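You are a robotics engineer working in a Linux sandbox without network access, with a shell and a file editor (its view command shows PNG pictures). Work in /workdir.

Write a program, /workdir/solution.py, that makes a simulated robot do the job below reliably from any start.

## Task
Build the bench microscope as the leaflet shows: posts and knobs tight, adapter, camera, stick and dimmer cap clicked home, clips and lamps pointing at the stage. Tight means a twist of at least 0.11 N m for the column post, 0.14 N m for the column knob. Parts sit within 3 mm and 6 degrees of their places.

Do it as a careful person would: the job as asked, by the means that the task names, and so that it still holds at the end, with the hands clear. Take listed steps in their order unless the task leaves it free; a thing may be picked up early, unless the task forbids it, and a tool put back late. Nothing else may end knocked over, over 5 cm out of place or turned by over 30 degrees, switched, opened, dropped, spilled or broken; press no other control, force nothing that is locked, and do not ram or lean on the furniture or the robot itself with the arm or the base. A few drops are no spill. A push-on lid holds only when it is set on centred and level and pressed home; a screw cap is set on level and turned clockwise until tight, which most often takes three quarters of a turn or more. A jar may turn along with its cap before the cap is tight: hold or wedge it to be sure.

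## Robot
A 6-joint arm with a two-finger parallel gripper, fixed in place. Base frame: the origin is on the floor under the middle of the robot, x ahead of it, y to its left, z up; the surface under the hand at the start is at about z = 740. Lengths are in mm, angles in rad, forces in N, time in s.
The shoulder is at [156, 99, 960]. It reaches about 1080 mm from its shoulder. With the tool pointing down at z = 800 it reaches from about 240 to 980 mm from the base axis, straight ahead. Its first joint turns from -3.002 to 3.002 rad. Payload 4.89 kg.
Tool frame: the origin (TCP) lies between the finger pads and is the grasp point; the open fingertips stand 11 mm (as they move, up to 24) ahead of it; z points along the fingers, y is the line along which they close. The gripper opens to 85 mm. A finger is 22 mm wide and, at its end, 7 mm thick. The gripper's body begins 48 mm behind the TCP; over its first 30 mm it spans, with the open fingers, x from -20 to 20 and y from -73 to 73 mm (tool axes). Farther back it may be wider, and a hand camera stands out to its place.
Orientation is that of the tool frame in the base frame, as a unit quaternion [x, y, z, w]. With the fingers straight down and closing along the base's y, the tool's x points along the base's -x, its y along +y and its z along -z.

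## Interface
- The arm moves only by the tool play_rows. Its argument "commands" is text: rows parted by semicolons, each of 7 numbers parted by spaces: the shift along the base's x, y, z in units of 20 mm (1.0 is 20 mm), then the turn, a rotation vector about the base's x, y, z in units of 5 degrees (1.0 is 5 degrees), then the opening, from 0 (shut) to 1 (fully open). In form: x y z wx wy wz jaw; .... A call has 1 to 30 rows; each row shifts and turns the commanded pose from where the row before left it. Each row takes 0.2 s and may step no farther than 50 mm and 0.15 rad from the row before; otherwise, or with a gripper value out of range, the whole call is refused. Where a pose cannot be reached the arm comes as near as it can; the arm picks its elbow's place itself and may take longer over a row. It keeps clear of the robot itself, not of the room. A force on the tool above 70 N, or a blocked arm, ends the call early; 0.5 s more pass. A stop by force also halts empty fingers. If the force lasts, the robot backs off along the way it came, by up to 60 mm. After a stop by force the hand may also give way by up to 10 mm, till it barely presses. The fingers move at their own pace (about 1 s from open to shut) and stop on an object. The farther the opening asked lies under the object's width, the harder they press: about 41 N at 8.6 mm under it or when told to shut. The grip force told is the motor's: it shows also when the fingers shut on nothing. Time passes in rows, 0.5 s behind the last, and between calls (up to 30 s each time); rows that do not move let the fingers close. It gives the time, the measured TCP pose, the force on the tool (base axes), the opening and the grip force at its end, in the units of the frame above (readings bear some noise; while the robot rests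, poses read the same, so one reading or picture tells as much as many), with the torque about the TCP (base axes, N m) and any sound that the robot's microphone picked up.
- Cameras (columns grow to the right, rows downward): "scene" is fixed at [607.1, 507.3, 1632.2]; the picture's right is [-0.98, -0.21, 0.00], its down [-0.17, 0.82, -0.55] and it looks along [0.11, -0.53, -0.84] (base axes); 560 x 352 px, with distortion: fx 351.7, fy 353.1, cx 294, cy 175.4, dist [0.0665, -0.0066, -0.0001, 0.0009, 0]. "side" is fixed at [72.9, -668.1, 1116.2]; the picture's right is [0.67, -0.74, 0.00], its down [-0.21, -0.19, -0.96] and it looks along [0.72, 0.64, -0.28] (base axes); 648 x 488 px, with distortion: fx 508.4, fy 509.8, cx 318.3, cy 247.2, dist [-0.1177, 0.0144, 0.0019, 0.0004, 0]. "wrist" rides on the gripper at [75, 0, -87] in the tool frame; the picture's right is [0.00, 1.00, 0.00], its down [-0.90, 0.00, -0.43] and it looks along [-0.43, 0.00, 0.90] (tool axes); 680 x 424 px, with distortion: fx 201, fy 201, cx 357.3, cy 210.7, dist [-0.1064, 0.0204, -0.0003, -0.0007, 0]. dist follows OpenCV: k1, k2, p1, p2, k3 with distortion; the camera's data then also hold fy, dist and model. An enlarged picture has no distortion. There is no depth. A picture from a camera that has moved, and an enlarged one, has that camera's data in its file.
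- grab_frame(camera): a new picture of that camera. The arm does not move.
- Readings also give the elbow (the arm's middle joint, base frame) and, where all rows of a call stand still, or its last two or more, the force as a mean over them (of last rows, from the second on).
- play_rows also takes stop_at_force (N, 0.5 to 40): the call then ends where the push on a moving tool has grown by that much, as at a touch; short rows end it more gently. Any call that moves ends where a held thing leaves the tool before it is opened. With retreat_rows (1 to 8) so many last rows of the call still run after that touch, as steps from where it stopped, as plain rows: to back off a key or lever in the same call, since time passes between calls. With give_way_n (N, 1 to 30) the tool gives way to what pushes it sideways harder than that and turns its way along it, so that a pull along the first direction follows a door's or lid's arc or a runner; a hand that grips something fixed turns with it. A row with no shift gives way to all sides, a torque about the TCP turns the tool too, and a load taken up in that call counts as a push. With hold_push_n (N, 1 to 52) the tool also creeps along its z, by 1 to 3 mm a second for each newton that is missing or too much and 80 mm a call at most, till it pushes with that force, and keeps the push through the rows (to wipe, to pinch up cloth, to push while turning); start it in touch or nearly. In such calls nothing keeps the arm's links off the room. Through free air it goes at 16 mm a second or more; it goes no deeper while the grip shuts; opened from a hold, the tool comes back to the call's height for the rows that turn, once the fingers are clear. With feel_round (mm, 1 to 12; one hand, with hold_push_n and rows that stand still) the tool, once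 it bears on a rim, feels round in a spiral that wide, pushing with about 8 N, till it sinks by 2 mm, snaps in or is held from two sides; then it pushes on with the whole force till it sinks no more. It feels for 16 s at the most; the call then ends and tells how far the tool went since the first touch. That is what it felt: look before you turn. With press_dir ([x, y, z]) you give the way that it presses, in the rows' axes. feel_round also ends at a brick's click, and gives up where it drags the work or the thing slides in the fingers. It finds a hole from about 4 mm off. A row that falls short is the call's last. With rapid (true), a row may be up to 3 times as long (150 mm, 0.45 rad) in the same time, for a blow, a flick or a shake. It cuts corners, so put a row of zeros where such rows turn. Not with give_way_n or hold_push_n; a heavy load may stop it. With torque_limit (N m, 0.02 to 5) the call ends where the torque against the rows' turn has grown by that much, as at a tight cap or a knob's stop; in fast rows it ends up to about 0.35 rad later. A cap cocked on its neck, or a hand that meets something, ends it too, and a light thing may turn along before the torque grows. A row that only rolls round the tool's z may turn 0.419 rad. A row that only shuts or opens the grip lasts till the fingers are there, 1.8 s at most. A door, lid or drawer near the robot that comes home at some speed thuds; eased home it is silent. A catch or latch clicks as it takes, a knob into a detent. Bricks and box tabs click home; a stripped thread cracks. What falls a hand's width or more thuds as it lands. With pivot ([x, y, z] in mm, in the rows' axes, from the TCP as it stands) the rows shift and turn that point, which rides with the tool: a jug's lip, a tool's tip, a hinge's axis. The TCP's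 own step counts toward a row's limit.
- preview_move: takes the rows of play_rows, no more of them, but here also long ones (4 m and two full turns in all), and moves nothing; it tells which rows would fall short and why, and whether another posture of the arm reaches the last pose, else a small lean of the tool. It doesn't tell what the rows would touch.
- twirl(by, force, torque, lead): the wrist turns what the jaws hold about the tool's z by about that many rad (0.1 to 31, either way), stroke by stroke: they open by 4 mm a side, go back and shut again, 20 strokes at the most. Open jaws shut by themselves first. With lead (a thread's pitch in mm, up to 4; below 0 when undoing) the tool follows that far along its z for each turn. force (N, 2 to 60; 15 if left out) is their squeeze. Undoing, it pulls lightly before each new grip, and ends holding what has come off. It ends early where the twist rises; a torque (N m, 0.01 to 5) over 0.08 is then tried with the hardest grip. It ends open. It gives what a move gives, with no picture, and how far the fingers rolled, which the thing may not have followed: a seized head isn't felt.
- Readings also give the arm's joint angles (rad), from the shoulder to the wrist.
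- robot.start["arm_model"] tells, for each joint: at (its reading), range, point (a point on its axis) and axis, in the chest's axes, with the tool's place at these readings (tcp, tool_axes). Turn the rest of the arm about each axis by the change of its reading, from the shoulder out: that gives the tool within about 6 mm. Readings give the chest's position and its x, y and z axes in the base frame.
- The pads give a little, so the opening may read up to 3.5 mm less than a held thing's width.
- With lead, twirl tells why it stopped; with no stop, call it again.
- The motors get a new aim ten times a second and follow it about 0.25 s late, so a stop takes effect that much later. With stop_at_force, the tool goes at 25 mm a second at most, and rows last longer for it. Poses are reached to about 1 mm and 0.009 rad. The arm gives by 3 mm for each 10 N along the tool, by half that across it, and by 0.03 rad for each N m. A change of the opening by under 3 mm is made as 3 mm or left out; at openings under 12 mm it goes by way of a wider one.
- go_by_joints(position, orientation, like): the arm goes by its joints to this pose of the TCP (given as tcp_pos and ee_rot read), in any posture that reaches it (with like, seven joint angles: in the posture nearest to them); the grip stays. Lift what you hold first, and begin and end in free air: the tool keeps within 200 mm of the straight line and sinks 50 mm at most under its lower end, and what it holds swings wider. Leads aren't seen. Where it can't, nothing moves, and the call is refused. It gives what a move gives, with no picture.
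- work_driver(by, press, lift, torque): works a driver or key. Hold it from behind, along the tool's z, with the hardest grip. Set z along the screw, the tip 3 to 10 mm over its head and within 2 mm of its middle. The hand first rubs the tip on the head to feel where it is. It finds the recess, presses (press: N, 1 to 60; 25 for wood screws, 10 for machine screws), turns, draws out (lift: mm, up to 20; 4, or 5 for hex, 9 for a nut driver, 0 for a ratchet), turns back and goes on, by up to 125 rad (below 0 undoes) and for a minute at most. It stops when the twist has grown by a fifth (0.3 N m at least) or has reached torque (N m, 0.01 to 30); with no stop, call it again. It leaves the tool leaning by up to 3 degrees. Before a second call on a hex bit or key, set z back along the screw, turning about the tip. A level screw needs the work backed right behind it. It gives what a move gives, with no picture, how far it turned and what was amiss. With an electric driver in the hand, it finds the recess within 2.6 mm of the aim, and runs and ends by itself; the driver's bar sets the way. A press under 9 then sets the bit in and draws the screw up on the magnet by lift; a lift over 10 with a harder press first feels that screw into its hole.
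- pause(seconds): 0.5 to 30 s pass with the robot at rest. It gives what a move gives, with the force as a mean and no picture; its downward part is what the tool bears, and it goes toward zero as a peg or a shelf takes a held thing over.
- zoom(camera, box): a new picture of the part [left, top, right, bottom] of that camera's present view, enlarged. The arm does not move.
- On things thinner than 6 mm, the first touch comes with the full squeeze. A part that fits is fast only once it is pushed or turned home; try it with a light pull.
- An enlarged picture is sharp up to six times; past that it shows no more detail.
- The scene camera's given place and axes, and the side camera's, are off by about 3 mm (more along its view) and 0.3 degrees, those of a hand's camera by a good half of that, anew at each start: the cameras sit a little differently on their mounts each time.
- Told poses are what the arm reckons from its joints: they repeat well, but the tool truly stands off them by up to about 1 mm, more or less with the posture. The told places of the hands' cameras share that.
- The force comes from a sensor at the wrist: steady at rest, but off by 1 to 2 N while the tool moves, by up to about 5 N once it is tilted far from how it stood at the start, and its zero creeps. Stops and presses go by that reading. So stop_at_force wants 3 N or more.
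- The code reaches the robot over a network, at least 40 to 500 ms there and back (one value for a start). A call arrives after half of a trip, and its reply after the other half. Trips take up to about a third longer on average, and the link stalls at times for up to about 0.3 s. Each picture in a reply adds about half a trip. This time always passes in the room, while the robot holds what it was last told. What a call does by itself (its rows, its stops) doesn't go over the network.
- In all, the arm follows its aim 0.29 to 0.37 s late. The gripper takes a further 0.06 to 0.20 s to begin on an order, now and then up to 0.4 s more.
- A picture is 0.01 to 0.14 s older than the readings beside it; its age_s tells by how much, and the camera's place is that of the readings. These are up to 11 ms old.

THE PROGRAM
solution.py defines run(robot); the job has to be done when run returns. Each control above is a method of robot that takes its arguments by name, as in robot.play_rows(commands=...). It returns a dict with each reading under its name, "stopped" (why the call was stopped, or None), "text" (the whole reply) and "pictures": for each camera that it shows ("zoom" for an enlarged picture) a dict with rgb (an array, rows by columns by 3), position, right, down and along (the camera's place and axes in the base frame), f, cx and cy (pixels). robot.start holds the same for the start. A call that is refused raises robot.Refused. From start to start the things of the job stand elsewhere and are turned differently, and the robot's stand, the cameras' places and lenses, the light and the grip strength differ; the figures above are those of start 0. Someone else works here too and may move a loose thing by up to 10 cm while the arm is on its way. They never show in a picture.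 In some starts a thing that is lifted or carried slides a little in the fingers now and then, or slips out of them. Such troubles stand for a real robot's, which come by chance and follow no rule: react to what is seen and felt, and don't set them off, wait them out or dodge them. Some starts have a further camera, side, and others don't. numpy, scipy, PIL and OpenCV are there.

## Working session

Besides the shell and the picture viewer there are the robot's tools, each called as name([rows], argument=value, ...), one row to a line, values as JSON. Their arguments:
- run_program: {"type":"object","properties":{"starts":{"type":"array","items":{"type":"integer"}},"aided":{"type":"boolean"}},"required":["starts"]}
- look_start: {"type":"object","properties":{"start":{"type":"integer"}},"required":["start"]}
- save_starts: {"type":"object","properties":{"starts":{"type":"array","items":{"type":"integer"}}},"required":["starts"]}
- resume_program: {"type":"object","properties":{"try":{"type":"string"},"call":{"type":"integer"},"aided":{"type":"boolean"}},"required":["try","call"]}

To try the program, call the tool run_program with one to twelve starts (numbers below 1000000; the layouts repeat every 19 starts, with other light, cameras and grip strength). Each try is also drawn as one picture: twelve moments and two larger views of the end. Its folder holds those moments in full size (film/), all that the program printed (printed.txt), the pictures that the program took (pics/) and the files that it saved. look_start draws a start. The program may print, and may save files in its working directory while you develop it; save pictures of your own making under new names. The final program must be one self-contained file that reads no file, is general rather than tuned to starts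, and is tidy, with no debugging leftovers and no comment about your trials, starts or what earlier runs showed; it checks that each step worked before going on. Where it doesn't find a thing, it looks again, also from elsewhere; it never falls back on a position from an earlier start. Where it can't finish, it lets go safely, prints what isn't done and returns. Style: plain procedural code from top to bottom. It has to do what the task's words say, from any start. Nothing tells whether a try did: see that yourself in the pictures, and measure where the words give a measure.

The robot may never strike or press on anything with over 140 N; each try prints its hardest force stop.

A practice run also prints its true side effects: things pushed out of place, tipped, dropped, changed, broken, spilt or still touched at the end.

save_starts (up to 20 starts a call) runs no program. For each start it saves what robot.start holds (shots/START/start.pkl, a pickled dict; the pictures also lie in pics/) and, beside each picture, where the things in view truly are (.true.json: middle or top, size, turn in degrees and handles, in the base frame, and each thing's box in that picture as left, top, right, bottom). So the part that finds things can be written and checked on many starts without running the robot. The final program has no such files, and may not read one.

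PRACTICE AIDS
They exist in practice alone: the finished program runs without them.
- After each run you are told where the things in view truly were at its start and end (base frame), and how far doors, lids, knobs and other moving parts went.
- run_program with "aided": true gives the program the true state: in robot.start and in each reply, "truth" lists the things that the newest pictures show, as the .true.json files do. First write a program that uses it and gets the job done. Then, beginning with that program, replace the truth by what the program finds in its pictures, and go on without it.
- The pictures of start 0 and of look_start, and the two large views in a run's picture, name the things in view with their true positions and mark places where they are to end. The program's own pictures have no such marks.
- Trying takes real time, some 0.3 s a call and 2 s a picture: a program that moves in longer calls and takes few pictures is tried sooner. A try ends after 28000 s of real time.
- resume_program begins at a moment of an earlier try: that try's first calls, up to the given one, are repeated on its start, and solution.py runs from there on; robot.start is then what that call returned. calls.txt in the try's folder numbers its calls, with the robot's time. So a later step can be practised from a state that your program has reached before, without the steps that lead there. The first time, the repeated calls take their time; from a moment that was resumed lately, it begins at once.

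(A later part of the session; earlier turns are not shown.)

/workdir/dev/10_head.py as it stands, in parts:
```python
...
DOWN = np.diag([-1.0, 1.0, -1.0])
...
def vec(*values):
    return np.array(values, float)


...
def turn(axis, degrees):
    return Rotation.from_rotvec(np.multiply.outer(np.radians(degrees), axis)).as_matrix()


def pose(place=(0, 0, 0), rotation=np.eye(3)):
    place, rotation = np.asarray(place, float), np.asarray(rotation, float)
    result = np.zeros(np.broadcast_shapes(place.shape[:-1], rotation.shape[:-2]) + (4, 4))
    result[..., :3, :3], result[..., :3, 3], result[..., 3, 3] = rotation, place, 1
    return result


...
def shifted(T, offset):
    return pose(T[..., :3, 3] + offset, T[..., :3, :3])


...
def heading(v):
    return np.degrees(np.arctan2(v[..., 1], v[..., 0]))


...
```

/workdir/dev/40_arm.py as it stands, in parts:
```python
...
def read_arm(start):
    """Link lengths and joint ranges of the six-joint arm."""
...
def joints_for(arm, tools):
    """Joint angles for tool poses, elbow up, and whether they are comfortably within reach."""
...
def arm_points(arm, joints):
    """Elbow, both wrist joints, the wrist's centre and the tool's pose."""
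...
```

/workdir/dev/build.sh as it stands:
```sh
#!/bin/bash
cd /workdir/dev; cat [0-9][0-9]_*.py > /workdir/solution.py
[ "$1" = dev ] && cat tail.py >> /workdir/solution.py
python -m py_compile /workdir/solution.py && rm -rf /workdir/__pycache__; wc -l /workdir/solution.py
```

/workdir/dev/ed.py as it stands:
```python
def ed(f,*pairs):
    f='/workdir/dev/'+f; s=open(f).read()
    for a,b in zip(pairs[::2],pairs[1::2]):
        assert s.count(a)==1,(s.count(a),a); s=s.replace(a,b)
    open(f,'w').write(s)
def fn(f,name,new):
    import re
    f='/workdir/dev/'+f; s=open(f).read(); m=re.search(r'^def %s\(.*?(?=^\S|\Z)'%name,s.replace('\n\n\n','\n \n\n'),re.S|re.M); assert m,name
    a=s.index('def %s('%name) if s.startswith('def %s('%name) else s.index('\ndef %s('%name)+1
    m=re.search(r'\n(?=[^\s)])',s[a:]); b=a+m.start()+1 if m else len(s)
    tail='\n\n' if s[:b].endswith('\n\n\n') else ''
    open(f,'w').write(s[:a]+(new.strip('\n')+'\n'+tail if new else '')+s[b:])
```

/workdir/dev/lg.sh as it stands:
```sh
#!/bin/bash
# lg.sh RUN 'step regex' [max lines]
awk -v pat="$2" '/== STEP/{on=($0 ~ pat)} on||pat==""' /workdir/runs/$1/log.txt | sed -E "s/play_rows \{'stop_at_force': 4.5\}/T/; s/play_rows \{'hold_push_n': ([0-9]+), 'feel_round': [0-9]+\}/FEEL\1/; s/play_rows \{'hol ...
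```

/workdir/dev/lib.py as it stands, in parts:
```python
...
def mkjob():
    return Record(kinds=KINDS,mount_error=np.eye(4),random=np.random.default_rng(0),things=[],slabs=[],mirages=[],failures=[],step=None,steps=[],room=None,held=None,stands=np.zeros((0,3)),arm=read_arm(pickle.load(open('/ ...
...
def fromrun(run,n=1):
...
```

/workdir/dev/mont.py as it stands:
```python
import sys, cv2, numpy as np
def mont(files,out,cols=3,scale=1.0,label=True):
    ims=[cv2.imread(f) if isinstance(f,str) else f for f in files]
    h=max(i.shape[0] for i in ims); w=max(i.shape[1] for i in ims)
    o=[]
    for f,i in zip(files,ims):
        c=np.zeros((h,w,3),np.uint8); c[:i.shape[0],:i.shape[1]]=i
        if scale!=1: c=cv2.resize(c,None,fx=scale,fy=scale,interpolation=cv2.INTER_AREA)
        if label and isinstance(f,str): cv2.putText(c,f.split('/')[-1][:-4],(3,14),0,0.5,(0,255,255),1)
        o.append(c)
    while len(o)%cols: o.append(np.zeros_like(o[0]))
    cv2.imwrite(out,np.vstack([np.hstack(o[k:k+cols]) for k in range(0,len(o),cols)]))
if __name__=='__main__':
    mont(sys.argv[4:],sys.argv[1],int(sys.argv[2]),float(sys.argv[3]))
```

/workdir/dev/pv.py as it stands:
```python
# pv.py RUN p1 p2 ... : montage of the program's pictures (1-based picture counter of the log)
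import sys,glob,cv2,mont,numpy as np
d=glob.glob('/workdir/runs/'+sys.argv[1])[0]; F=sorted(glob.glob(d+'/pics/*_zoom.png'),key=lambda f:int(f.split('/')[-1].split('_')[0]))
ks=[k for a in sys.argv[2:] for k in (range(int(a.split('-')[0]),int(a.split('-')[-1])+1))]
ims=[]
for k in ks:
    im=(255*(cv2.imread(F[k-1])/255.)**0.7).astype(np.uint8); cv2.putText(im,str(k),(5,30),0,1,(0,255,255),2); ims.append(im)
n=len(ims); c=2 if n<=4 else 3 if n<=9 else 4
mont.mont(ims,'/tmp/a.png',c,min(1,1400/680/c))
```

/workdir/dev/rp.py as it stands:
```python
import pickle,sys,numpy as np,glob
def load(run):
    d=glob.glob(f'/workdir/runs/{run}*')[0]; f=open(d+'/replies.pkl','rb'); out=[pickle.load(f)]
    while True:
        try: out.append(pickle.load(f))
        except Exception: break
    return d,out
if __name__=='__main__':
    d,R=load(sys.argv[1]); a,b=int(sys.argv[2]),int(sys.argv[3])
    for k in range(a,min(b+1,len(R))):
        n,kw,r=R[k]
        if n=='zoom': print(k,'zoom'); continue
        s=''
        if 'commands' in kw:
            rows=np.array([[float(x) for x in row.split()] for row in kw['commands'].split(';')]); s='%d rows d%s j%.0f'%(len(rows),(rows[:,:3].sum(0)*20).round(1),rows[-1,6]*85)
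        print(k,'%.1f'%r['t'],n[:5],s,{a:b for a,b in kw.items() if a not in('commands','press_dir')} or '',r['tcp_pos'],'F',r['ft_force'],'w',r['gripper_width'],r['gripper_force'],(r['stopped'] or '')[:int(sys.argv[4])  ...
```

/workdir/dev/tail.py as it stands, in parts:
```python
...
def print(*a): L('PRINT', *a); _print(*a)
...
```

```bash
cd /workdir/dev
cat 10_head.py 40_arm.py > ../solution.py; cat >> ../solution.py <<'E'

import pickle
def run(robot):
    s=robot.start; arm=read_arm(s); T0=pose(s['tcp_pos'],Rotation.from_quat(s['ee_rot']).as_matrix()); rng=np.random.default_rng(0); out=[]
    j0=joints_for(arm,T0)[0]
    while len(out)<260:
        p=vec(rng.uniform(380,720),rng.uniform(-480,450),rng.uniform(752,860)); d=heading(p)+rng.uniform(-100,100); tilt=rng.uniform(0,64)
        T=pose(p,turn(Z,d)@turn(Y,-tilt)@DOWN); j,ok=joints_for(arm,T); a,b,c,e,_=arm_points(arm,j)
        r=np.linalg.norm(b[:2]-arm.origin[:2])
        if not 150<r<340 or abs(j[4]-math.pi/2)>1.15 or abs(j[5])>2.9: continue
        H=shifted(T,(1050-p[2])*Z); path=np.array([T0,H]+[shifted(T,h*Z) for h in (100,50,0)])
        turns = Rotation.from_matrix(path[1:, :3, :3] @ np.swapaxes(path[:-1, :3, :3], 1, 2)).as_rotvec()
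        rows = np.column_stack([np.diff(path[:, :3, 3], axis=0) / 20, np.degrees(turns) / 5, np.ones(len(turns))])
        try: t=robot.preview_move(commands='; '.join(' '.join(f'{v:.4f}' for v in row) for row in rows))['text']
        except robot.Refused as x: t='REF '+str(x)
        out.append((T,j,b,t))
    pickle.dump(out,open('prev.pkl','wb'))
E
```

```text
(no output)
```

run_program(starts=[4], aided=true)

```text
start 4: the program ran to its end; ended at 62 s after 260 calls; force stops 0; side effects: none; picture: runs/014_start4/film.png
truly, at the start (base frame, mm): stage plate middle [550.0, 143.0, 760.0], turned -88.0 degrees; stage clip middle [562.0, 310.0, 753.0], turned 127.0 degrees; spacer tube middle [667.0, 341.0, 777.0], turned -89.0 degrees; stage clip middle [483.0, 273.0, 754.0], turned 71.0 degrees; spacer tube middle [489.0, 67.0, 785.0], turned 129.0 degrees; lens arm middle [708.0, 158.0, 765.0], turned -90.0 degrees; ring light middle [786.0, -45.0, 764.0], turned 91.0 degrees; zoom lens middle [639.0, -196.0, 790.0], turned 129.0 degrees; small monitor middle [747.0, -182.0, 787.0], turned -90.0 degrees; side lamp middle [802.0, -206.0, 776.0], turned -68.0 degrees; side lamp middle [785.0, -349.0, 784.0], turned -47.0 degrees; column post middle [755.0, 300.0, 800.0], turned 180.0 degrees; column post middle [755.0, 256.0, 800.0], turned 180.0 degrees; column knob middle [620.0, 296.0, 760.0], turned 180.0 degrees; column knob middle [704.0, 267.0, 760.0], turned -75.0 degrees; mount adapter middle [646.0, -311.0, 759.0], turned -34.0 degrees
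truly, at the end (base frame, mm): stage plate middle [550.0, 143.0, 760.0], turned -88.0 degrees; stage clip middle [562.0, 310.0, 753.0], turned 127.0 degrees; spacer tube middle [667.0, 341.0, 777.0], turned -89.0 degrees; stage clip middle [483.0, 273.0, 754.0], turned 71.0 degrees; spacer tube middle [489.0, 67.0, 785.0], turned 129.0 degrees; lens arm middle [708.0, 158.0, 765.0], turned -90.0 degrees; ring light middle [786.0, -45.0, 764.0], turned 91.0 degrees; zoom lens middle [639.0, -196.0, 790.0], turned 129.0 degrees; small monitor middle [747.0, -182.0, 787.0], turned -90.0 degrees; side lamp middle [802.0, -206.0, 776.0], turned -68.0 degrees; side lamp middle [785.0, -349.0, 784.0], turned -47.0 degrees; column post middle [755.0, 300.0, 800.0], turned 180.0 degrees; column post middle [755.0, 256.0, 800.0], turned 180.0 degrees; column knob middle [620.0, 296.0, 760.0], turned 180.0 degrees; column knob middle [704.0, 267.0, 760.0], turned -75.0 degrees; mount adapter middle [646.0, -311.0, 759.0], turned -34.0 degrees
```

```bash
cd /workdir/dev; ./build.sh dev; python - <<'E'
import pickle,glob,collections,re,numpy as np
o=pickle.load(open(sorted(glob.glob('/workdir/runs/*/prev.pkl'))[-1],'rb'))
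c=collections.Counter(re.sub(r'[-\d.]+','#',t)[:230] for *_,t in o)
for k,v in c.most_common(6): print(v,k)
E
cat dims.py
```

```text
1762 /workdir/solution.py
256 every row is in reach
2 would fall short: row #, #, #, # (row #: the arm would meet the robot's body; short by # mm and # rad; another posture of the arm reaches the last pose)
2 would fall short: row # (row #: the arm would meet the robot's body; short by # mm and # rad; no clear posture reaches the last pose from here; it does with the tool turned by [#, #, #] rad about the base axes)
from lib import *
names=sys.argv[1:]; acc={}; zs={}
for i in range(19):
    job=layout(i); th=gt(i)
    for t in th:
        k=t.kind
        if k.name not in names: continue
        oth=[o for o in th if o is not t]; vs=[v for v in job.views if in_picture(v,project(v,apply(t.pose,k.middle))[0])]
        if not vs: continue
        fs=[refine(job,k,t.pose@pose((0,0,0),turn(Z,a)),vs,oth,(2,1.2,.8,.6)) for a in ((0,180) if 'rack' in k.name else (0,))]; f=max(fs,key=lambda f:f.quality)
        if f.quality<0.4: continue
        zs.setdefault(k.name,[]).append((*(f.pose[:3,3]-job.base[:3,3]),angle_between(f.pose[:3,2],Z),heading(f.pose[:3,0]),f.quality))
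        for v in vs:
            s=outline(k,apply(inverse(f.pose),v.pose[:3,3]),600); s=s[in_sight(v,apply(f.pose,s[:,:3]),[o for o in oth if may_hide(o,k,f.pose,[v])])]
            if len(s)<5: continue
            J,d,c,sg=edge_equations(v,k,f.pose,s,1.5,np.zeros(6),np.zeros(3)); n=J[:,:3]@f.pose[:3,:3]
            own=np.argmin([np.abs(depth_outside([b],s[:,:3]))+1e-3*b.radius/100 for b in k.solids],0)
            for j,b in enumerate(k.solids):
                m=own==j; lo,hi=b.corners.min(0),b.corners.max(0); u=(s[m,:3]-lo)/(hi-lo)
                acc.setdefault((k.name,j),[]).append(np.column_stack([n[m]*(1-u),n[m]*u,d[m],c[m]]))
for (name,j),r in sorted(acc.items()):
    r=np.vstack(r); A,d,c=r[:,:6],r[:,6],r[:,7]; x=np.zeros(6)
    for it in range(20):
        w=c/(1+((d-A@x)/max(0.35,1-it/10))**2)**2; x=np.linalg.solve(A.T@(A*w[:,None])+2*np.eye(6),A.T@(w*d))
    b=KINDS[name].solids[j]; lo,hi=b.corners.min(0),b.corners.max(0)
    print(name,j,b.stuff,' '.join('%.1f(%+.1f)..%.1f(%+.1f)'%(lo[a],x[a],hi[a],x[3+a]) for a in range(3)),'in %.2f'%w.mean())
for n,z in zs.items(): z=np.array(z); print(n,len(z),np.median(z,0).round(1),np.median(abs(z-np.median(z,0)),0).round(1))
```

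```bash
cd /workdir/dev; export OMP_NUM_THREADS=1 OPENBLAS_NUM_THREADS=1; cat > /tmp/b.py <<'E'
import sys; sys.path.insert(0,'/workdir/dev')
from lib import *
import re
o=pickle.load(open(sorted(glob.glob('/workdir/runs/*/prev.pkl'))[-1],'rb')); job=mkjob()
for T,j,b,t in o:
    if 'short' in t: print(T[:3,3].round(),j.round(2),[p.round() for p in arm_points(job.arm,j)[:4]],t[:60],re.findall(r'short by [\d.]+',t))
ok=np.array([np.r_[j,b] for T,j,b,t in o if 'short' not in t])
print(ok[np.argsort(-ok[:,3])[:8]].round(2)); print(ok[np.argsort(-ok[:,2])[:4]].round(2)); print(job.arm.ranges)
E
python /tmp/b.py
```

```text
[446.   9. 809.] [0.23 0.56 2.4  2.81 2.66 1.74] [array([ 280.,   52., 1320.]), array([347.,  68., 934.]), array([316., 199., 934.]), array([412., 222., 919.])] would fall short: row 1, 2, 3, 4 (row 1: the arm would meet  ['short by 50.0']
[ 507. -283.  796.] [-0.9   1.    2.44  4.55  1.42 -0.08] [array([ 284., -280., 1188.]), array([ 211., -189.,  814.]), array([ 316., -105.,  814.]), array([ 344., -140.,  903.])] would fall short: row 4 (row 4: the arm would meet the robot ['short by 22.0']
[ 387. -260.  846.] [-0.88  0.86  2.72  4.61  1.78  0.12] [array([ 266., -248., 1237.]), array([ 159., -119.,  883.]), array([262., -33., 883.]), array([295., -73., 968.])] would fall short: row 4 (row 4: the arm would meet the robot ['short by 5.0']
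[ 391. -278.  829.] [-0.51  0.62  2.38  3.2   2.67  1.34] [array([ 276., -121., 1305.]), array([ 325., -148.,  917.]), array([391., -31., 917.]), array([476., -79., 937.])] would fall short: row 1, 2, 3, 4 (row 1: the arm would meet  ['short by 17.0']
[[-8.1000e-01  8.8000e-01  2.6900e+00  4.6000e+00  1.2800e+00 -1.7000e-01
   1.7465e+02 -1.2088e+02  8.7353e+02]
 [-7.7000e-01  1.0300e+00  2.4700e+00  4.5900e+00  1.3700e+00 -1.0000e-01
   2.2312e+02 -1.5823e+02  8.1141e+02]
 [-4.9000e-01  8.9000e-01  2.6500e+00  4.5400e+00  1.6900e+00  7.0000e-02
   2.1876e+02 -8.4200e+01  8.6642e+02]
 [-6.5000e-01  7.8000e-01  2.7400e+00  4.5000e+00  1.3800e+00 -1.3000e-01
   1.8376e+02 -9.3380e+01  8.9663e+02]
 [-5.1000e-01  1.0700e+00  2.3400e+00  4.4300e+00  2.1100e+00  3.0000e-01
   2.9594e+02 -1.3163e+02  7.8661e+02]
 [ 4.9000e-01  8.2000e-01  2.4500e+00  4.3500e+00  1.5700e+00 -0.0000e+00
   2.8956e+02  1.2316e+02  8.6142e+02]
 [ 9.0000e-02  1.0000e+00  2.6400e+00  4.3400e+00  7.2000e-01 -7.2000e-01
   2.3140e+02  1.6270e+01  8.4463e+02]
 [-3.8000e-01  7.3000e-01  2.6100e+00  4.3400e+00  1.3100e+00 -1.6000e-01
   2.5312e+02 -7.6140e+01  8.9159e+02]]
[[-1.0200e+00  2.7000e-01  2.7400e+00  3.1300e+00  1.2900e+00 -1.1900e+00
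   1.4549e+02 -1.3903e+02  9.7998e+02]
 [-7.8000e-01  6.2000e-01  2.7400e+00  3.9500e+00  1.0500e+00 -6.4000e-01
   1.7421e+02 -1.1256e+02  9.2311e+02]
 [-6.5000e-01  7.8000e-01  2.7400e+00  4.5000e+00  1.3800e+00 -1.3000e-01
   1.8376e+02 -9.3380e+01  8.9663e+02]
 [-3.4000e-01  6.1000e-01  2.7300e+00  3.6800e+00  1.0200e+00 -9.8000e-01
   2.1685e+02 -5.5220e+01  9.2430e+02]]
[[-2.96706  2.96706]
 [-1.65806  1.95477]
 [ 0.03491  2.86234]
 [-1.15192  4.76475]
 [-2.96706  2.96706]
 [-3.05433  3.05433]]
```

```bash
cd /workdir/dev; ls; wc -l [0-9]*_*.py; cat 10_head.py 20_solids.py
```

```text
10_head.py
20_solids.py
30_parts.py
35_vision.py
36_search.py
40_arm.py
45_room.py
50_move.py
55_look.py
60_grasp.py
70_work.py
build.sh
cal.pkl
cal0.pkl
cs.pkl
cs.py
cs2.py
cu.py
dims.py
e0.py
e1.py
ed.py
geo.py
gt.py
lg.sh
lib.py
m1.py
m2.py
m3.py
m4.py
mont.py
old_solids.py
ortho.py
prof.py
pv.py
rp.py
t1.py
t2.py
t3.py
t4.py
tail.py
tri.py
x0.py
x1.py
   89 10_head.py
  131 20_solids.py
  177 30_parts.py
  238 35_vision.py
  117 36_search.py
   48 40_arm.py
  114 45_room.py
  131 50_move.py
  189 55_look.py
  149 60_grasp.py
  327 70_work.py
 1710 total
"""Builds the bench microscope of the leaflet.

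Every part is described as a set of convex solids. The same description serves to find the
part in the wrist camera's pictures and to plan grasps that touch nothing else.
Lengths are in mm, forces in N. Poses are 4x4 matrices in the robot's base frame.
"""
import functools
import math

import cv2
import numpy as np
from scipy.spatial import ConvexHull
from scipy.spatial.transform import Rotation

X, Y, Z = np.eye(3)
DOWN = np.diag([-1.0, 1.0, -1.0])


class Record:
    """A bundle of named values."""

    def __init__(self, **values):
        vars(self).update(values)


# ---------------------------------------------------------------- geometry

def vec(*values):
    return np.array(values, float)


def unit(v):
    return v / np.maximum(np.linalg.norm(v, axis=-1, keepdims=True), 1e-12)


def turn(axis, degrees):
    return Rotation.from_rotvec(np.multiply.outer(np.radians(degrees), axis)).as_matrix()


def pose(place=(0, 0, 0), rotation=np.eye(3)):
    place, rotation = np.asarray(place, float), np.asarray(rotation, float)
    result = np.zeros(np.broadcast_shapes(place.shape[:-1], rotation.shape[:-2]) + (4, 4))
    result[..., :3, :3], result[..., :3, 3], result[..., 3, 3] = rotation, place, 1
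    return result


def inverse(T):
    back = np.swapaxes(T[..., :3, :3], -1, -2)
    return pose(-(back @ T[..., :3, 3:])[..., 0], back)


def apply(T, points):
    if np.ndim(points) == 1:
        return T[..., :3, :3] @ points + T[..., :3, 3]
    return points @ np.swapaxes(T[..., :3, :3], -1, -2) + T[..., None, :3, 3]


def shifted(T, offset):
    return pose(T[..., :3, 3] + offset, T[..., :3, :3])


def angle_between(a, b):
    return np.degrees(np.arccos(np.clip(np.sum(unit(a) * unit(b), -1), -1, 1)))


def rotation_onto(a, b):
    """The smallest rotation that takes direction a to direction b."""
    axis = np.cross(a, b)
    if np.linalg.norm(axis) < 1e-9:
        axis = np.cross(a, X if abs(unit(a)[0]) < 0.9 else Y)
    return turn(unit(axis), angle_between(a, b))


def heading(v):
    return np.degrees(np.arctan2(v[..., 1], v[..., 0]))


def wrapped(degrees, period=360):
    return (degrees + period / 2) % period - period / 2


def directions(count):
    """Directions spread evenly over the sphere."""
    k = np.arange(count) + 0.5
    z = 1 - 2 * k / count
    around = k * math.pi * (3 - math.sqrt(5))
    return np.stack([np.sqrt(1 - z * z) * np.cos(around), np.sqrt(1 - z * z) * np.sin(around), z], 1)


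# ---------------------------------------------------------------- solids

def solid(stuff, corners):
    """A convex body of one colour."""
    hull = ConvexHull(corners)
    planes = hull.equations[np.unique(hull.equations.round(5), axis=0, return_index=True)[1]]
    return Record(stuff=stuff, hull=hull, planes=planes, corners=corners[hull.vertices], **bounds(corners))


def bounds(corners):
    middle = (corners.min(0) + corners.max(0)) / 2
    return dict(middle=middle, radius=np.linalg.norm(corners - middle, axis=1).max())


def lathe(stuff, profile, at=(0, 0, 0), lean=np.eye(3), sides=36):
    """A body of revolution; the profile lists (diameter, height)."""
    a = np.arange(sides) * 2 * math.pi / sides
    rings = [np.stack([d / 2 * np.cos(a), d / 2 * np.sin(a), np.full(sides, z)], 1) for d, z in profile]
    return solid(stuff, np.vstack(rings) @ lean.T + at)


def rod(stuff, diameter, low, high, at=(0, 0, 0)):
    return lathe(stuff, [(diameter, low), (diameter, high)], at)


def disc(stuff, diameter, at, lean=np.eye(3)):
    """A hole or mark on a face, seen as a flat patch."""
    return lathe(stuff, [(diameter, -0.12), (diameter, 0.12)], at, lean)


def block(stuff, xs, ys, zs, rounding=0.0):
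    """A box, its upright edges rounded."""
    arc = np.radians(np.linspace(0, 90, 5))
    plan = [(x + sx * rounding * (math.cos(t) - 1), y + sy * rounding * (math.sin(t) - 1))
            for x, sx in zip(sorted(xs), (-1, 1)) for y, sy in zip(sorted(ys), (-1, 1)) for t in arc]
    return solid(stuff, np.unique([(x, y, z) for x, y in plan for z in zs], axis=0).astype(float))


def depth_outside(solids, points):
    """For each point roughly its distance from the solids, negative inside."""
    depth = np.full(points.shape[:-1], np.inf)
    for s in solids:
        depth = np.minimum(depth, (points @ s.planes[:, :3].T + s.planes[:, 3]).max(-1))
    return depth


def hidden(solids, points, eye, margin=-0.05):
    """Which points the solids, grown by the margin, hide from the eye."""
    result = np.zeros(len(points), bool)
    rays = eye - points
    way = unit(rays)
    for s in solids:
        to_middle = s.middle - points
        near = np.sum(to_middle ** 2, 1) - np.sum(to_middle * way, 1) ** 2 < (s.radius + abs(margin)) ** 2
        near &= ~result
        if near.any():
            gap = points[near] @ s.planes[:, :3].T + s.planes[:, 3] - margin
            speed = rays[near] @ s.planes[:, :3].T
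            t = -gap / np.where(np.abs(speed) < 1e-9, 1e-9, speed)
            enter = np.where(speed <= -1e-9, t, 0).max(1)
            leave = np.where(speed > -1e-9, t, 1).min(1)
            result[near] = np.maximum(enter, 0) < np.minimum(leave, 1)
    return result


def edge_samples(body, spacing, random):
    """Rows of: a point on an edge, the edge's direction and the normals of its two faces."""
    hull = body.hull
    face, k = np.nonzero(hull.neighbors > np.arange(len(hull.neighbors))[:, None])
    left, right = hull.equations[face, :3], hull.equations[hull.neighbors[face, k], :3]
    a, b = hull.points[hull.simplices[face, (k + 1) % 3]], hull.points[hull.simplices[face, (k + 2) % 3]]
    counts = (np.linalg.norm(b - a, axis=1) / spacing + random.random(len(a))).astype(int)
    counts[np.sum(left * right, 1) > 0.99999] = 0
    t = np.concatenate([(np.arange(n) + 0.5) / max(n, 1) for n in counts])[:, None]
    rows = np.repeat(np.hstack([a, b - a, left, right]), counts, 0)
    return np.hstack([rows[:, :3] + t * rows[:, 3:6], unit(rows[:, 3:6]), rows[:, 6:]])


def skin_samples(body, spacing, random):
    """Rows of: a point on the surface, its normal and the index of its colour."""
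    triangles = body.hull.points[body.hull.simplices]
    areas = np.linalg.norm(np.cross(triangles[:, 1] - triangles[:, 0], triangles[:, 2] - triangles[:, 0]), axis=1) / 2
    faces = random.choice(len(areas), int(areas.sum() / spacing ** 2) + 2, p=areas / areas.sum())
    points = np.einsum('nk,nkc->nc', random.dirichlet(np.ones(3), len(faces)), triangles[faces])
    return np.column_stack([points, body.hull.equations[faces, :3], np.full(len(faces), STUFFS.index(body.stuff))])


def shape(solids):
    """Samples the edges and the skin of a set of solids."""
    corners = np.vstack([s.corners for s in solids])
    spacing = math.sqrt(bounds(corners)['radius']) / 6
    random = np.random.default_rng(0)
    edges, skin = [], []
    for body in solids:
        others = [s for s in solids if s is not body]
        alike = [s for s in others if s.stuff == body.stuff]
        rows = edge_samples(body, spacing, random)
        point, left, right = rows[:, :3], rows[:, 6:9], rows[:, 9:]
        seam = np.minimum(depth_outside(alike, point + 0.3 * left - 0.15 * right),
                          depth_outside(alike, point + 0.3 * right - 0.15 * left)) < 0
        edges.append(rows[(depth_outside(others, point) > -0.05) & ~seam])
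        rows = skin_samples(body, 2.2 * spacing, random)
        skin.append(rows[depth_outside(others, rows[:, :3]) > 0.01])
    edges, skin = np.vstack(edges), np.vstack(skin)
    return Record(solids=solids, edges=edges, skin=skin, crease=np.sum(edges[:, 6:9] * edges[:, 9:], 1) < 0.5,
                  points=np.vstack([edges[:, :3], skin[:, :3]]), corners=corners[ConvexHull(corners).vertices],
                  **bounds(corners))


def spread(index, count):
    return index[np.linspace(0, len(index) - 1, count).astype(int)] if len(index) else index


def outline(kind, eye, limit):
    """The edge samples that show from the eye, which is given in the part's frame."""
    rays = eye - kind.edges[:, :3]
    left, right = np.sum(rays * kind.edges[:, 6:9], 1) > 0, np.sum(rays * kind.edges[:, 9:], 1) > 0
    return unhidden(kind, kind.edges[(left != right) | (kind.crease & left)], eye, limit)


def facing(kind, eye, limit):
    """The skin samples that show from the eye."""
    return unhidden(kind, kind.skin[np.sum(unit(eye - kind.skin[:, :3]) * kind.skin[:, 3:6], 1) > 0.4], eye, limit)


def unhidden(kind, samples, eye, limit):
    samples = spread(samples, min(len(samples), 2 * limit))
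    samples = samples[~hidden(kind.solids, samples[:, :3], eye)]
    return spread(samples, min(len(samples), limit))
```

```bash
cd /workdir/dev; cat 30_parts.py
```

```text
# ---------------------------------------------------------------- the parts

# Colours as multiples of the mat's colour: a pixel may be any of a stuff's tints, lit within its range.
COLOURS = {
    'mat': ([(1, 1, 1)], 0.5, 1.3),
    'table': ([(1.18, 1, 0.83)], 0.7, 1.7),
    'black': ([(1.03, 1, 1.06), (1.1, 1, 0.94)], 0.05, 0.78),
    'metal': ([(1.08, 1, 1.03), (1.14, 1, 0.9), (1, 1, 1)], 0.5, 2.6),
    'grey': ([(1.04, 1, 1.045)], 0.55, 1.55),
    'cream': ([(1.1, 1, 0.94)], 0.7, 2.1),
    'orange': ([(1.82, 1, 0.49)], 0.5, 1.5),
    'red': ([(3.9, 1, 0.88), (3, 1, 0.88)], 0.17, 0.8),
    'green': ([(0.52, 1, 0.64)], 0.55, 1.7),
    'gold': ([(1.27, 1, 0.4), (1.45, 1, 0.5)], 0.5, 1.9),
    'blue': ([(0.53, 1, 1.93)], 0.28, 1.2),
    'sky': ([(0.63, 1, 1.48)], 0.7, 1.55),
    'screen': ([(0.8, 1, 1.28), (1.03, 1, 1.04)], 0.2, 0.6),
    'any': ([], 0, 0),
}
STUFFS = list(COLOURS)

TABLE_GUESS, BASE_OVER_MAT, BASE_OVER_TABLE = 740, 18, 26
STAGE, SHAFT = vec(-18, 0, 0), vec(-71.4, -62.1, 0)
STUDS = [vec(68, side * 30, 0) for side in (-1, 1)]
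CLIP_HOLES = [vec(-18, side * 52, 0) for side in (-1, 1)]
LAMP_HOLES = [vec(30, side * 74, 0) for side in (-1, 1)]
ARM_RING, ARM_SLOT = vec(-86, 0, 0), vec(-24.6, 59.1, 20)


def barrel(diameter, low, high):
    """Where a round part can be pinched, from any side."""
    return Record(width=diameter, axes=turn(Z, np.arange(0, 360, 15)) @ Y,
                  touch=np.outer(np.arange(low + 0.5, high), Z))


def flats(axis, width, corner, *sides):
    """Where a part can be pinched along one axis: on a line or a rectangle halfway between its faces."""
    touch = np.array([corner], float)
    for side in map(np.array, sides):
        count = math.ceil(np.linalg.norm(side) / len(sides))
        touch = (touch[:, None] + np.outer((np.arange(count) + 0.5) / count, side)).reshape(-1, 3)
    return Record(width=width, axes=np.array([axis, -axis]), touch=touch)


def kind_of(solids, key, period=360, grips=(), weight=None, rests=(), count=1, perch=0, reversible=False):
    """A kind of thing, upright along its z.

    key is the index of its most telling solid and period the turn about z after which it looks
    the same (0 if it is round). weight is its centre of mass; rests are the directions, besides
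    its -z, that may point down when it lies about. perch is the height of a stand that it may be on.
    """
    kind = shape(solids)
    kind.key, kind.period, kind.grips = solids[key], period, grips
    kind.weight = kind.middle if weight is None else vec(*weight)
    kind.rests = unit(np.array([-Z, *rests], float))
    kind.count, kind.perches, kind.reversible = count, sorted({0, perch}), reversible
    kind.sights, kind.pinches = {}, {}
    return kind


def base_plate():
    solids = [block('cream', (-94, 94), (-89, 89), (-12, 0)), lathe('metal', [(6, 0), (6, 9), (4, 10)], SHAFT)]
    solids += [lathe('metal', [(6, 0), (6, 10.5), (3, 12)], at) for at in STUDS]
    solids += [disc('black', 6.5, at) for at in CLIP_HOLES] + [disc('black', 12.5, at) for at in LAMP_HOLES]
    for end, way in ((-64, 1), (28.2, -1)):
        solids.append(block('black', (end, end + 3.5 * way), (-34.1, 34.1), (0, 2)))
        solids += [block('black', (end, end + 22 * way), (30.7 * side, 34.1 * side), (0, 2)) for side in (-1, 1)]
    return kind_of(solids, 0, perch=14)


def lens_arm():
    solids = [block('cream', (-62.5, -16), (-16, 16), (0, 20)), block('cream', (-17, 17), (-46, 46), (0, 20)),
              rod('cream', 58, 0, 20, ARM_RING), block('cream', (-32, -16), (15, 75.7), (0, 20)),
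              block('black', (-31.6, -17.6), (43.1, 75.1), (20, 34)),
              block('any', (-29, -20.2), (45.7, 72.5), (33.9, 34.1)), disc('any', 44.6, ARM_RING + 20 * Z)]
    solids += [disc('any', 16.8, (0, side * 30, 20)) for side in (-1, 1)]
    return kind_of(solids, 0, 360, [flats(Y, 32, (-58, 0, 0), 24 * X, 20 * Z), flats(X, 34, (0, -46, 0), 28 * Y, 20 * Z)],
                   (-29, 9, 10))


def side_lamp():
    lean = turn(Y, 110)
    solids = [lathe('black', [(10, -11.5), (16, -7.5), (16, 17)], 62 * Z, lean), rod('metal', 8, 28, 62),
              lathe('metal', [(18, 11), (18, 27.4), (8, 29.5)]), lathe('metal', [(10, 0), (12, 2), (12, 11)]),
              disc('any', 13, 62 * Z + 17 * lean[:, 2], lean)]
    grips = [flats(Y, 16, 62 * Z - 7.5 * lean[:, 2], 24 * lean[:, 2]), barrel(18, 11, 27), barrel(8, 31, 52)]
    return kind_of(solids, 0, 360, grips, (1, 0, 34), [Y, -Y], count=2)


def stage_clip():
    solids = [lathe('black', [(13, 19.2), (13, 30), (11, 31)]), block('metal', (-4, 35.5), (-4, 4), (18.4, 19.2)),
              rod('metal', 10, 10, 18.4), lathe('metal', [(4, 0), (6, 1), (6, 10)])]
    rests = [(0.07, 1, 0), (0.07, -1, 0), (0.48, 0, -0.88), (0.37, 0, 0.93), Z, (-1, 0, -0.18),
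             (0.06, 0.9, 0.4), (0.06, -0.9, 0.4), (0.2, 0.9, -0.35), (0.2, -0.9, -0.35)]
    return kind_of(solids, 0, 360, [barrel(13, 19.2, 30), barrel(10, 10, 18), barrel(6, 1, 10)], (3, 0, 19), rests,
                   count=2, perch=4)


def small_monitor():
    solids = [block('cream', (-5.7, 6), (-40, 40), (22, 78), 1), block('screen', (-6, -5), (-39, 39), (23, 77.5)),
              block('any', (-4, 4), (-13, 13), (0, 22))]
    solids += [disc('metal', 4.5, (-6, y, 28.5), turn(Y, 90)) for y in (-17, -5.7, 5.7, 17)]
    return kind_of(solids, 1, 360, [flats(X, 12, (0, -40, 22), 80 * Y, 56 * Z)], (0, 0, 48), [X, -X])


def rack(width, length, bore, holes):
    return kind_of([block('grey', (-width / 2, width / 2), (-length / 2, length / 2), (0, 14))]
                   + [disc('black', bore, (0, y, 14)) for y in holes], 0)


def catalogue():
    kinds = {
        'mat': kind_of([block('mat', (-155, 155), (-350, 350), (-0.5, 0), 12)], 0, 180),
        'base': base_plate(),
        'lens arm': lens_arm(),
        'stage plate': kind_of([block('sky', (-42, 42), (-30, 30), (0, 8), 3)], 0, 180,
                               [flats(Y, 60, (-39, 0, 0), 78 * X, 8 * Z)], perch=8, reversible=True),
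        'camera': kind_of([block('red', (-25, 25), (-25, 25), (9, 36), 3.5), rod('any', 34, 0, 9),
                           block('any', (-4.85, 4.85), (-8.6, 8.6), (36, 42.5))], 0, 180,
                          [flats(Y, 50, (-21, 0, 9), 42 * X, 27 * Z), flats(X, 50, (0, -21, 9), 42 * Y, 27 * Z)],
                          rests=[X, Y, (0.3, 0, 0.95), (0, 0.37, 0.93)]),
        'monitor': small_monitor(),
        'ring light': kind_of([rod('black', 58, 20, 32), rod('black', 44, 0, 20), rod('gold', 58.2, 23.7, 28.7),
                               disc('black', 33, 32 * Z), disc('black', 33, 0 * Z)], 0, 0,
                              [barrel(58, 20, 32), barrel(44, 0, 20)], (0, 0, 20), [Z, X, (0.94, 0, -0.33), (0.22, 0, -0.98)]),
        'zoom lens': kind_of([lathe('black', [(42, 45), (42, 75.5), (39, 77)]), lathe('black', [(28, 0), (32, 2), (32, 45)]),
                              lathe('black', [(23, 77), (23, 83), (21, 84)]), disc('any', 17, 84 * Z)], 0, 0,
                             [barrel(42, 45, 75), barrel(32, 2, 45)], (0, 0, 45), [(0.99, 0, -0.12), Z]),
        'spacer tube': kind_of([rod('black', 26, 0, 74), disc('any', 17, 74 * Z), disc('any', 17, 0 * Z)], 0, 0,
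                               [barrel(26, 0, 74)], rests=[X], count=2, reversible=True),
        'adapter': kind_of([rod('gold', 34, 0, 15), lathe('gold', [(23, 15), (23, 21), (21, 22)]),
                            disc('any', 17, 22 * Z), disc('gold', 23.6, 0 * Z)], 0, 0,
                           [barrel(34, 0, 15), barrel(23, 15, 21)], rests=[X, Z]),
        'dimmer cap': kind_of([lathe('orange', [(21.6, 0), (21.6, 15), (19.6, 16)]), disc('any', 6.6, 0 * Z)], 0, 0,
                              [barrel(22, 0, 15)], rests=[X, Z]),
        'column knob': kind_of([lathe('blue', [(27.6, 12), (27.6, 22.3), (24.6, 23.8)]), rod('blue', 20, 0, 12),
                                disc('any', 7, 0 * Z)], 0, 0, [barrel(28, 12, 22), barrel(20, 0, 12)], (0, 0, 14),
                               [X, Z, (0.95, 0, -0.31)], count=2),
        'stick': kind_of([block('green', (-4, 4), (-8.5, 8.5), (10, 36), 2.5), block('metal', (-2.25, 2.25), (-6, 6), (0, 10))],
                         0, 180, [flats(X, 8, (0, -6, 15), 12 * Y, 21 * Z), flats(Y, 17, (-2, 0, 15), 4 * X, 21 * Z)],
                         rests=[X, Y]),
        'lamp rack': rack(30, 100, 12.5, (-30, 30)),
        'clip rack': rack(30, 80, 6.5, (-20, 25)),
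        'side lamp': side_lamp(),
        'column post': kind_of([lathe('metal', [(16, 0), (16, 91.5), (13, 93)]), lathe('metal', [(6, 93), (6, 103.5), (3, 105)])],
                               0, 0, [barrel(16, 0, 91)], (0, 0, 47), [X], count=2),
        'stage clip': stage_clip(),
        'peg': kind_of([rod('grey', 16, 0, 10)], 0, 0, count=2),
        'stand': kind_of([block('grey', (-32, 32), (-22, 22), (0, 8))], 0, 180),
    }
    for name, kind in kinds.items():
        kind.name = name
    return kinds


@functools.lru_cache(64)
def gripper(width):
    """The hand at an opening, in the tool's frame: pads, fingers, links, body and camera."""
    inner, tip = width / 2, fingertip(width)
    solids = []
    for side in (-1, 1):
        pad = [(x, side * y, z) for x, z in ((11, tip - 37.5), (11, tip - 3), (8, tip)) for y in (inner, inner + 7.3)]
        back = [(8, side * y, z) for y, z in ((inner + 7, tip - 38), (inner + 14, tip - 38), (inner + 14, tip - 11),
                                              (inner + 10, tip - 6.5), (inner + 7, tip - 6.5))]
        link = [(x, side * y, z) for x, y, z in ((14, inner + 1, tip - 42), (12, inner + 15, tip - 37), (9, inner + 32, tip - 49),
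                                                 (17, 55 + 0.22 * width, -70), (19.5, 45, -92), (19.5, 7, -75))]
        solids += [solid('black', np.array(part + [(-x, y, z) for x, y, z in part])) for part in (pad, back, link)]
    palm = [(sx * x, sy * y, z) for x, y, z in ((12, 18, -47), (19, 38, -72), (20, 42, -100)) for sx in (-1, 1) for sy in (-1, 1)]
    return solids + [solid('black', np.array(palm, float)), lathe('black', [(80, -96), (90, -200)], sides=8),
                     block('black', (-56, -30), (-16, 16), (-124, -83)), block('black', (37, 96), (-16, 16), (-127, -83))]


def fingertip(width):
    """How far the fingertips stand ahead of the tool's origin."""
    return math.sqrt(57.5 ** 2 - (width / 2 - 5.7) ** 2) - 33
```

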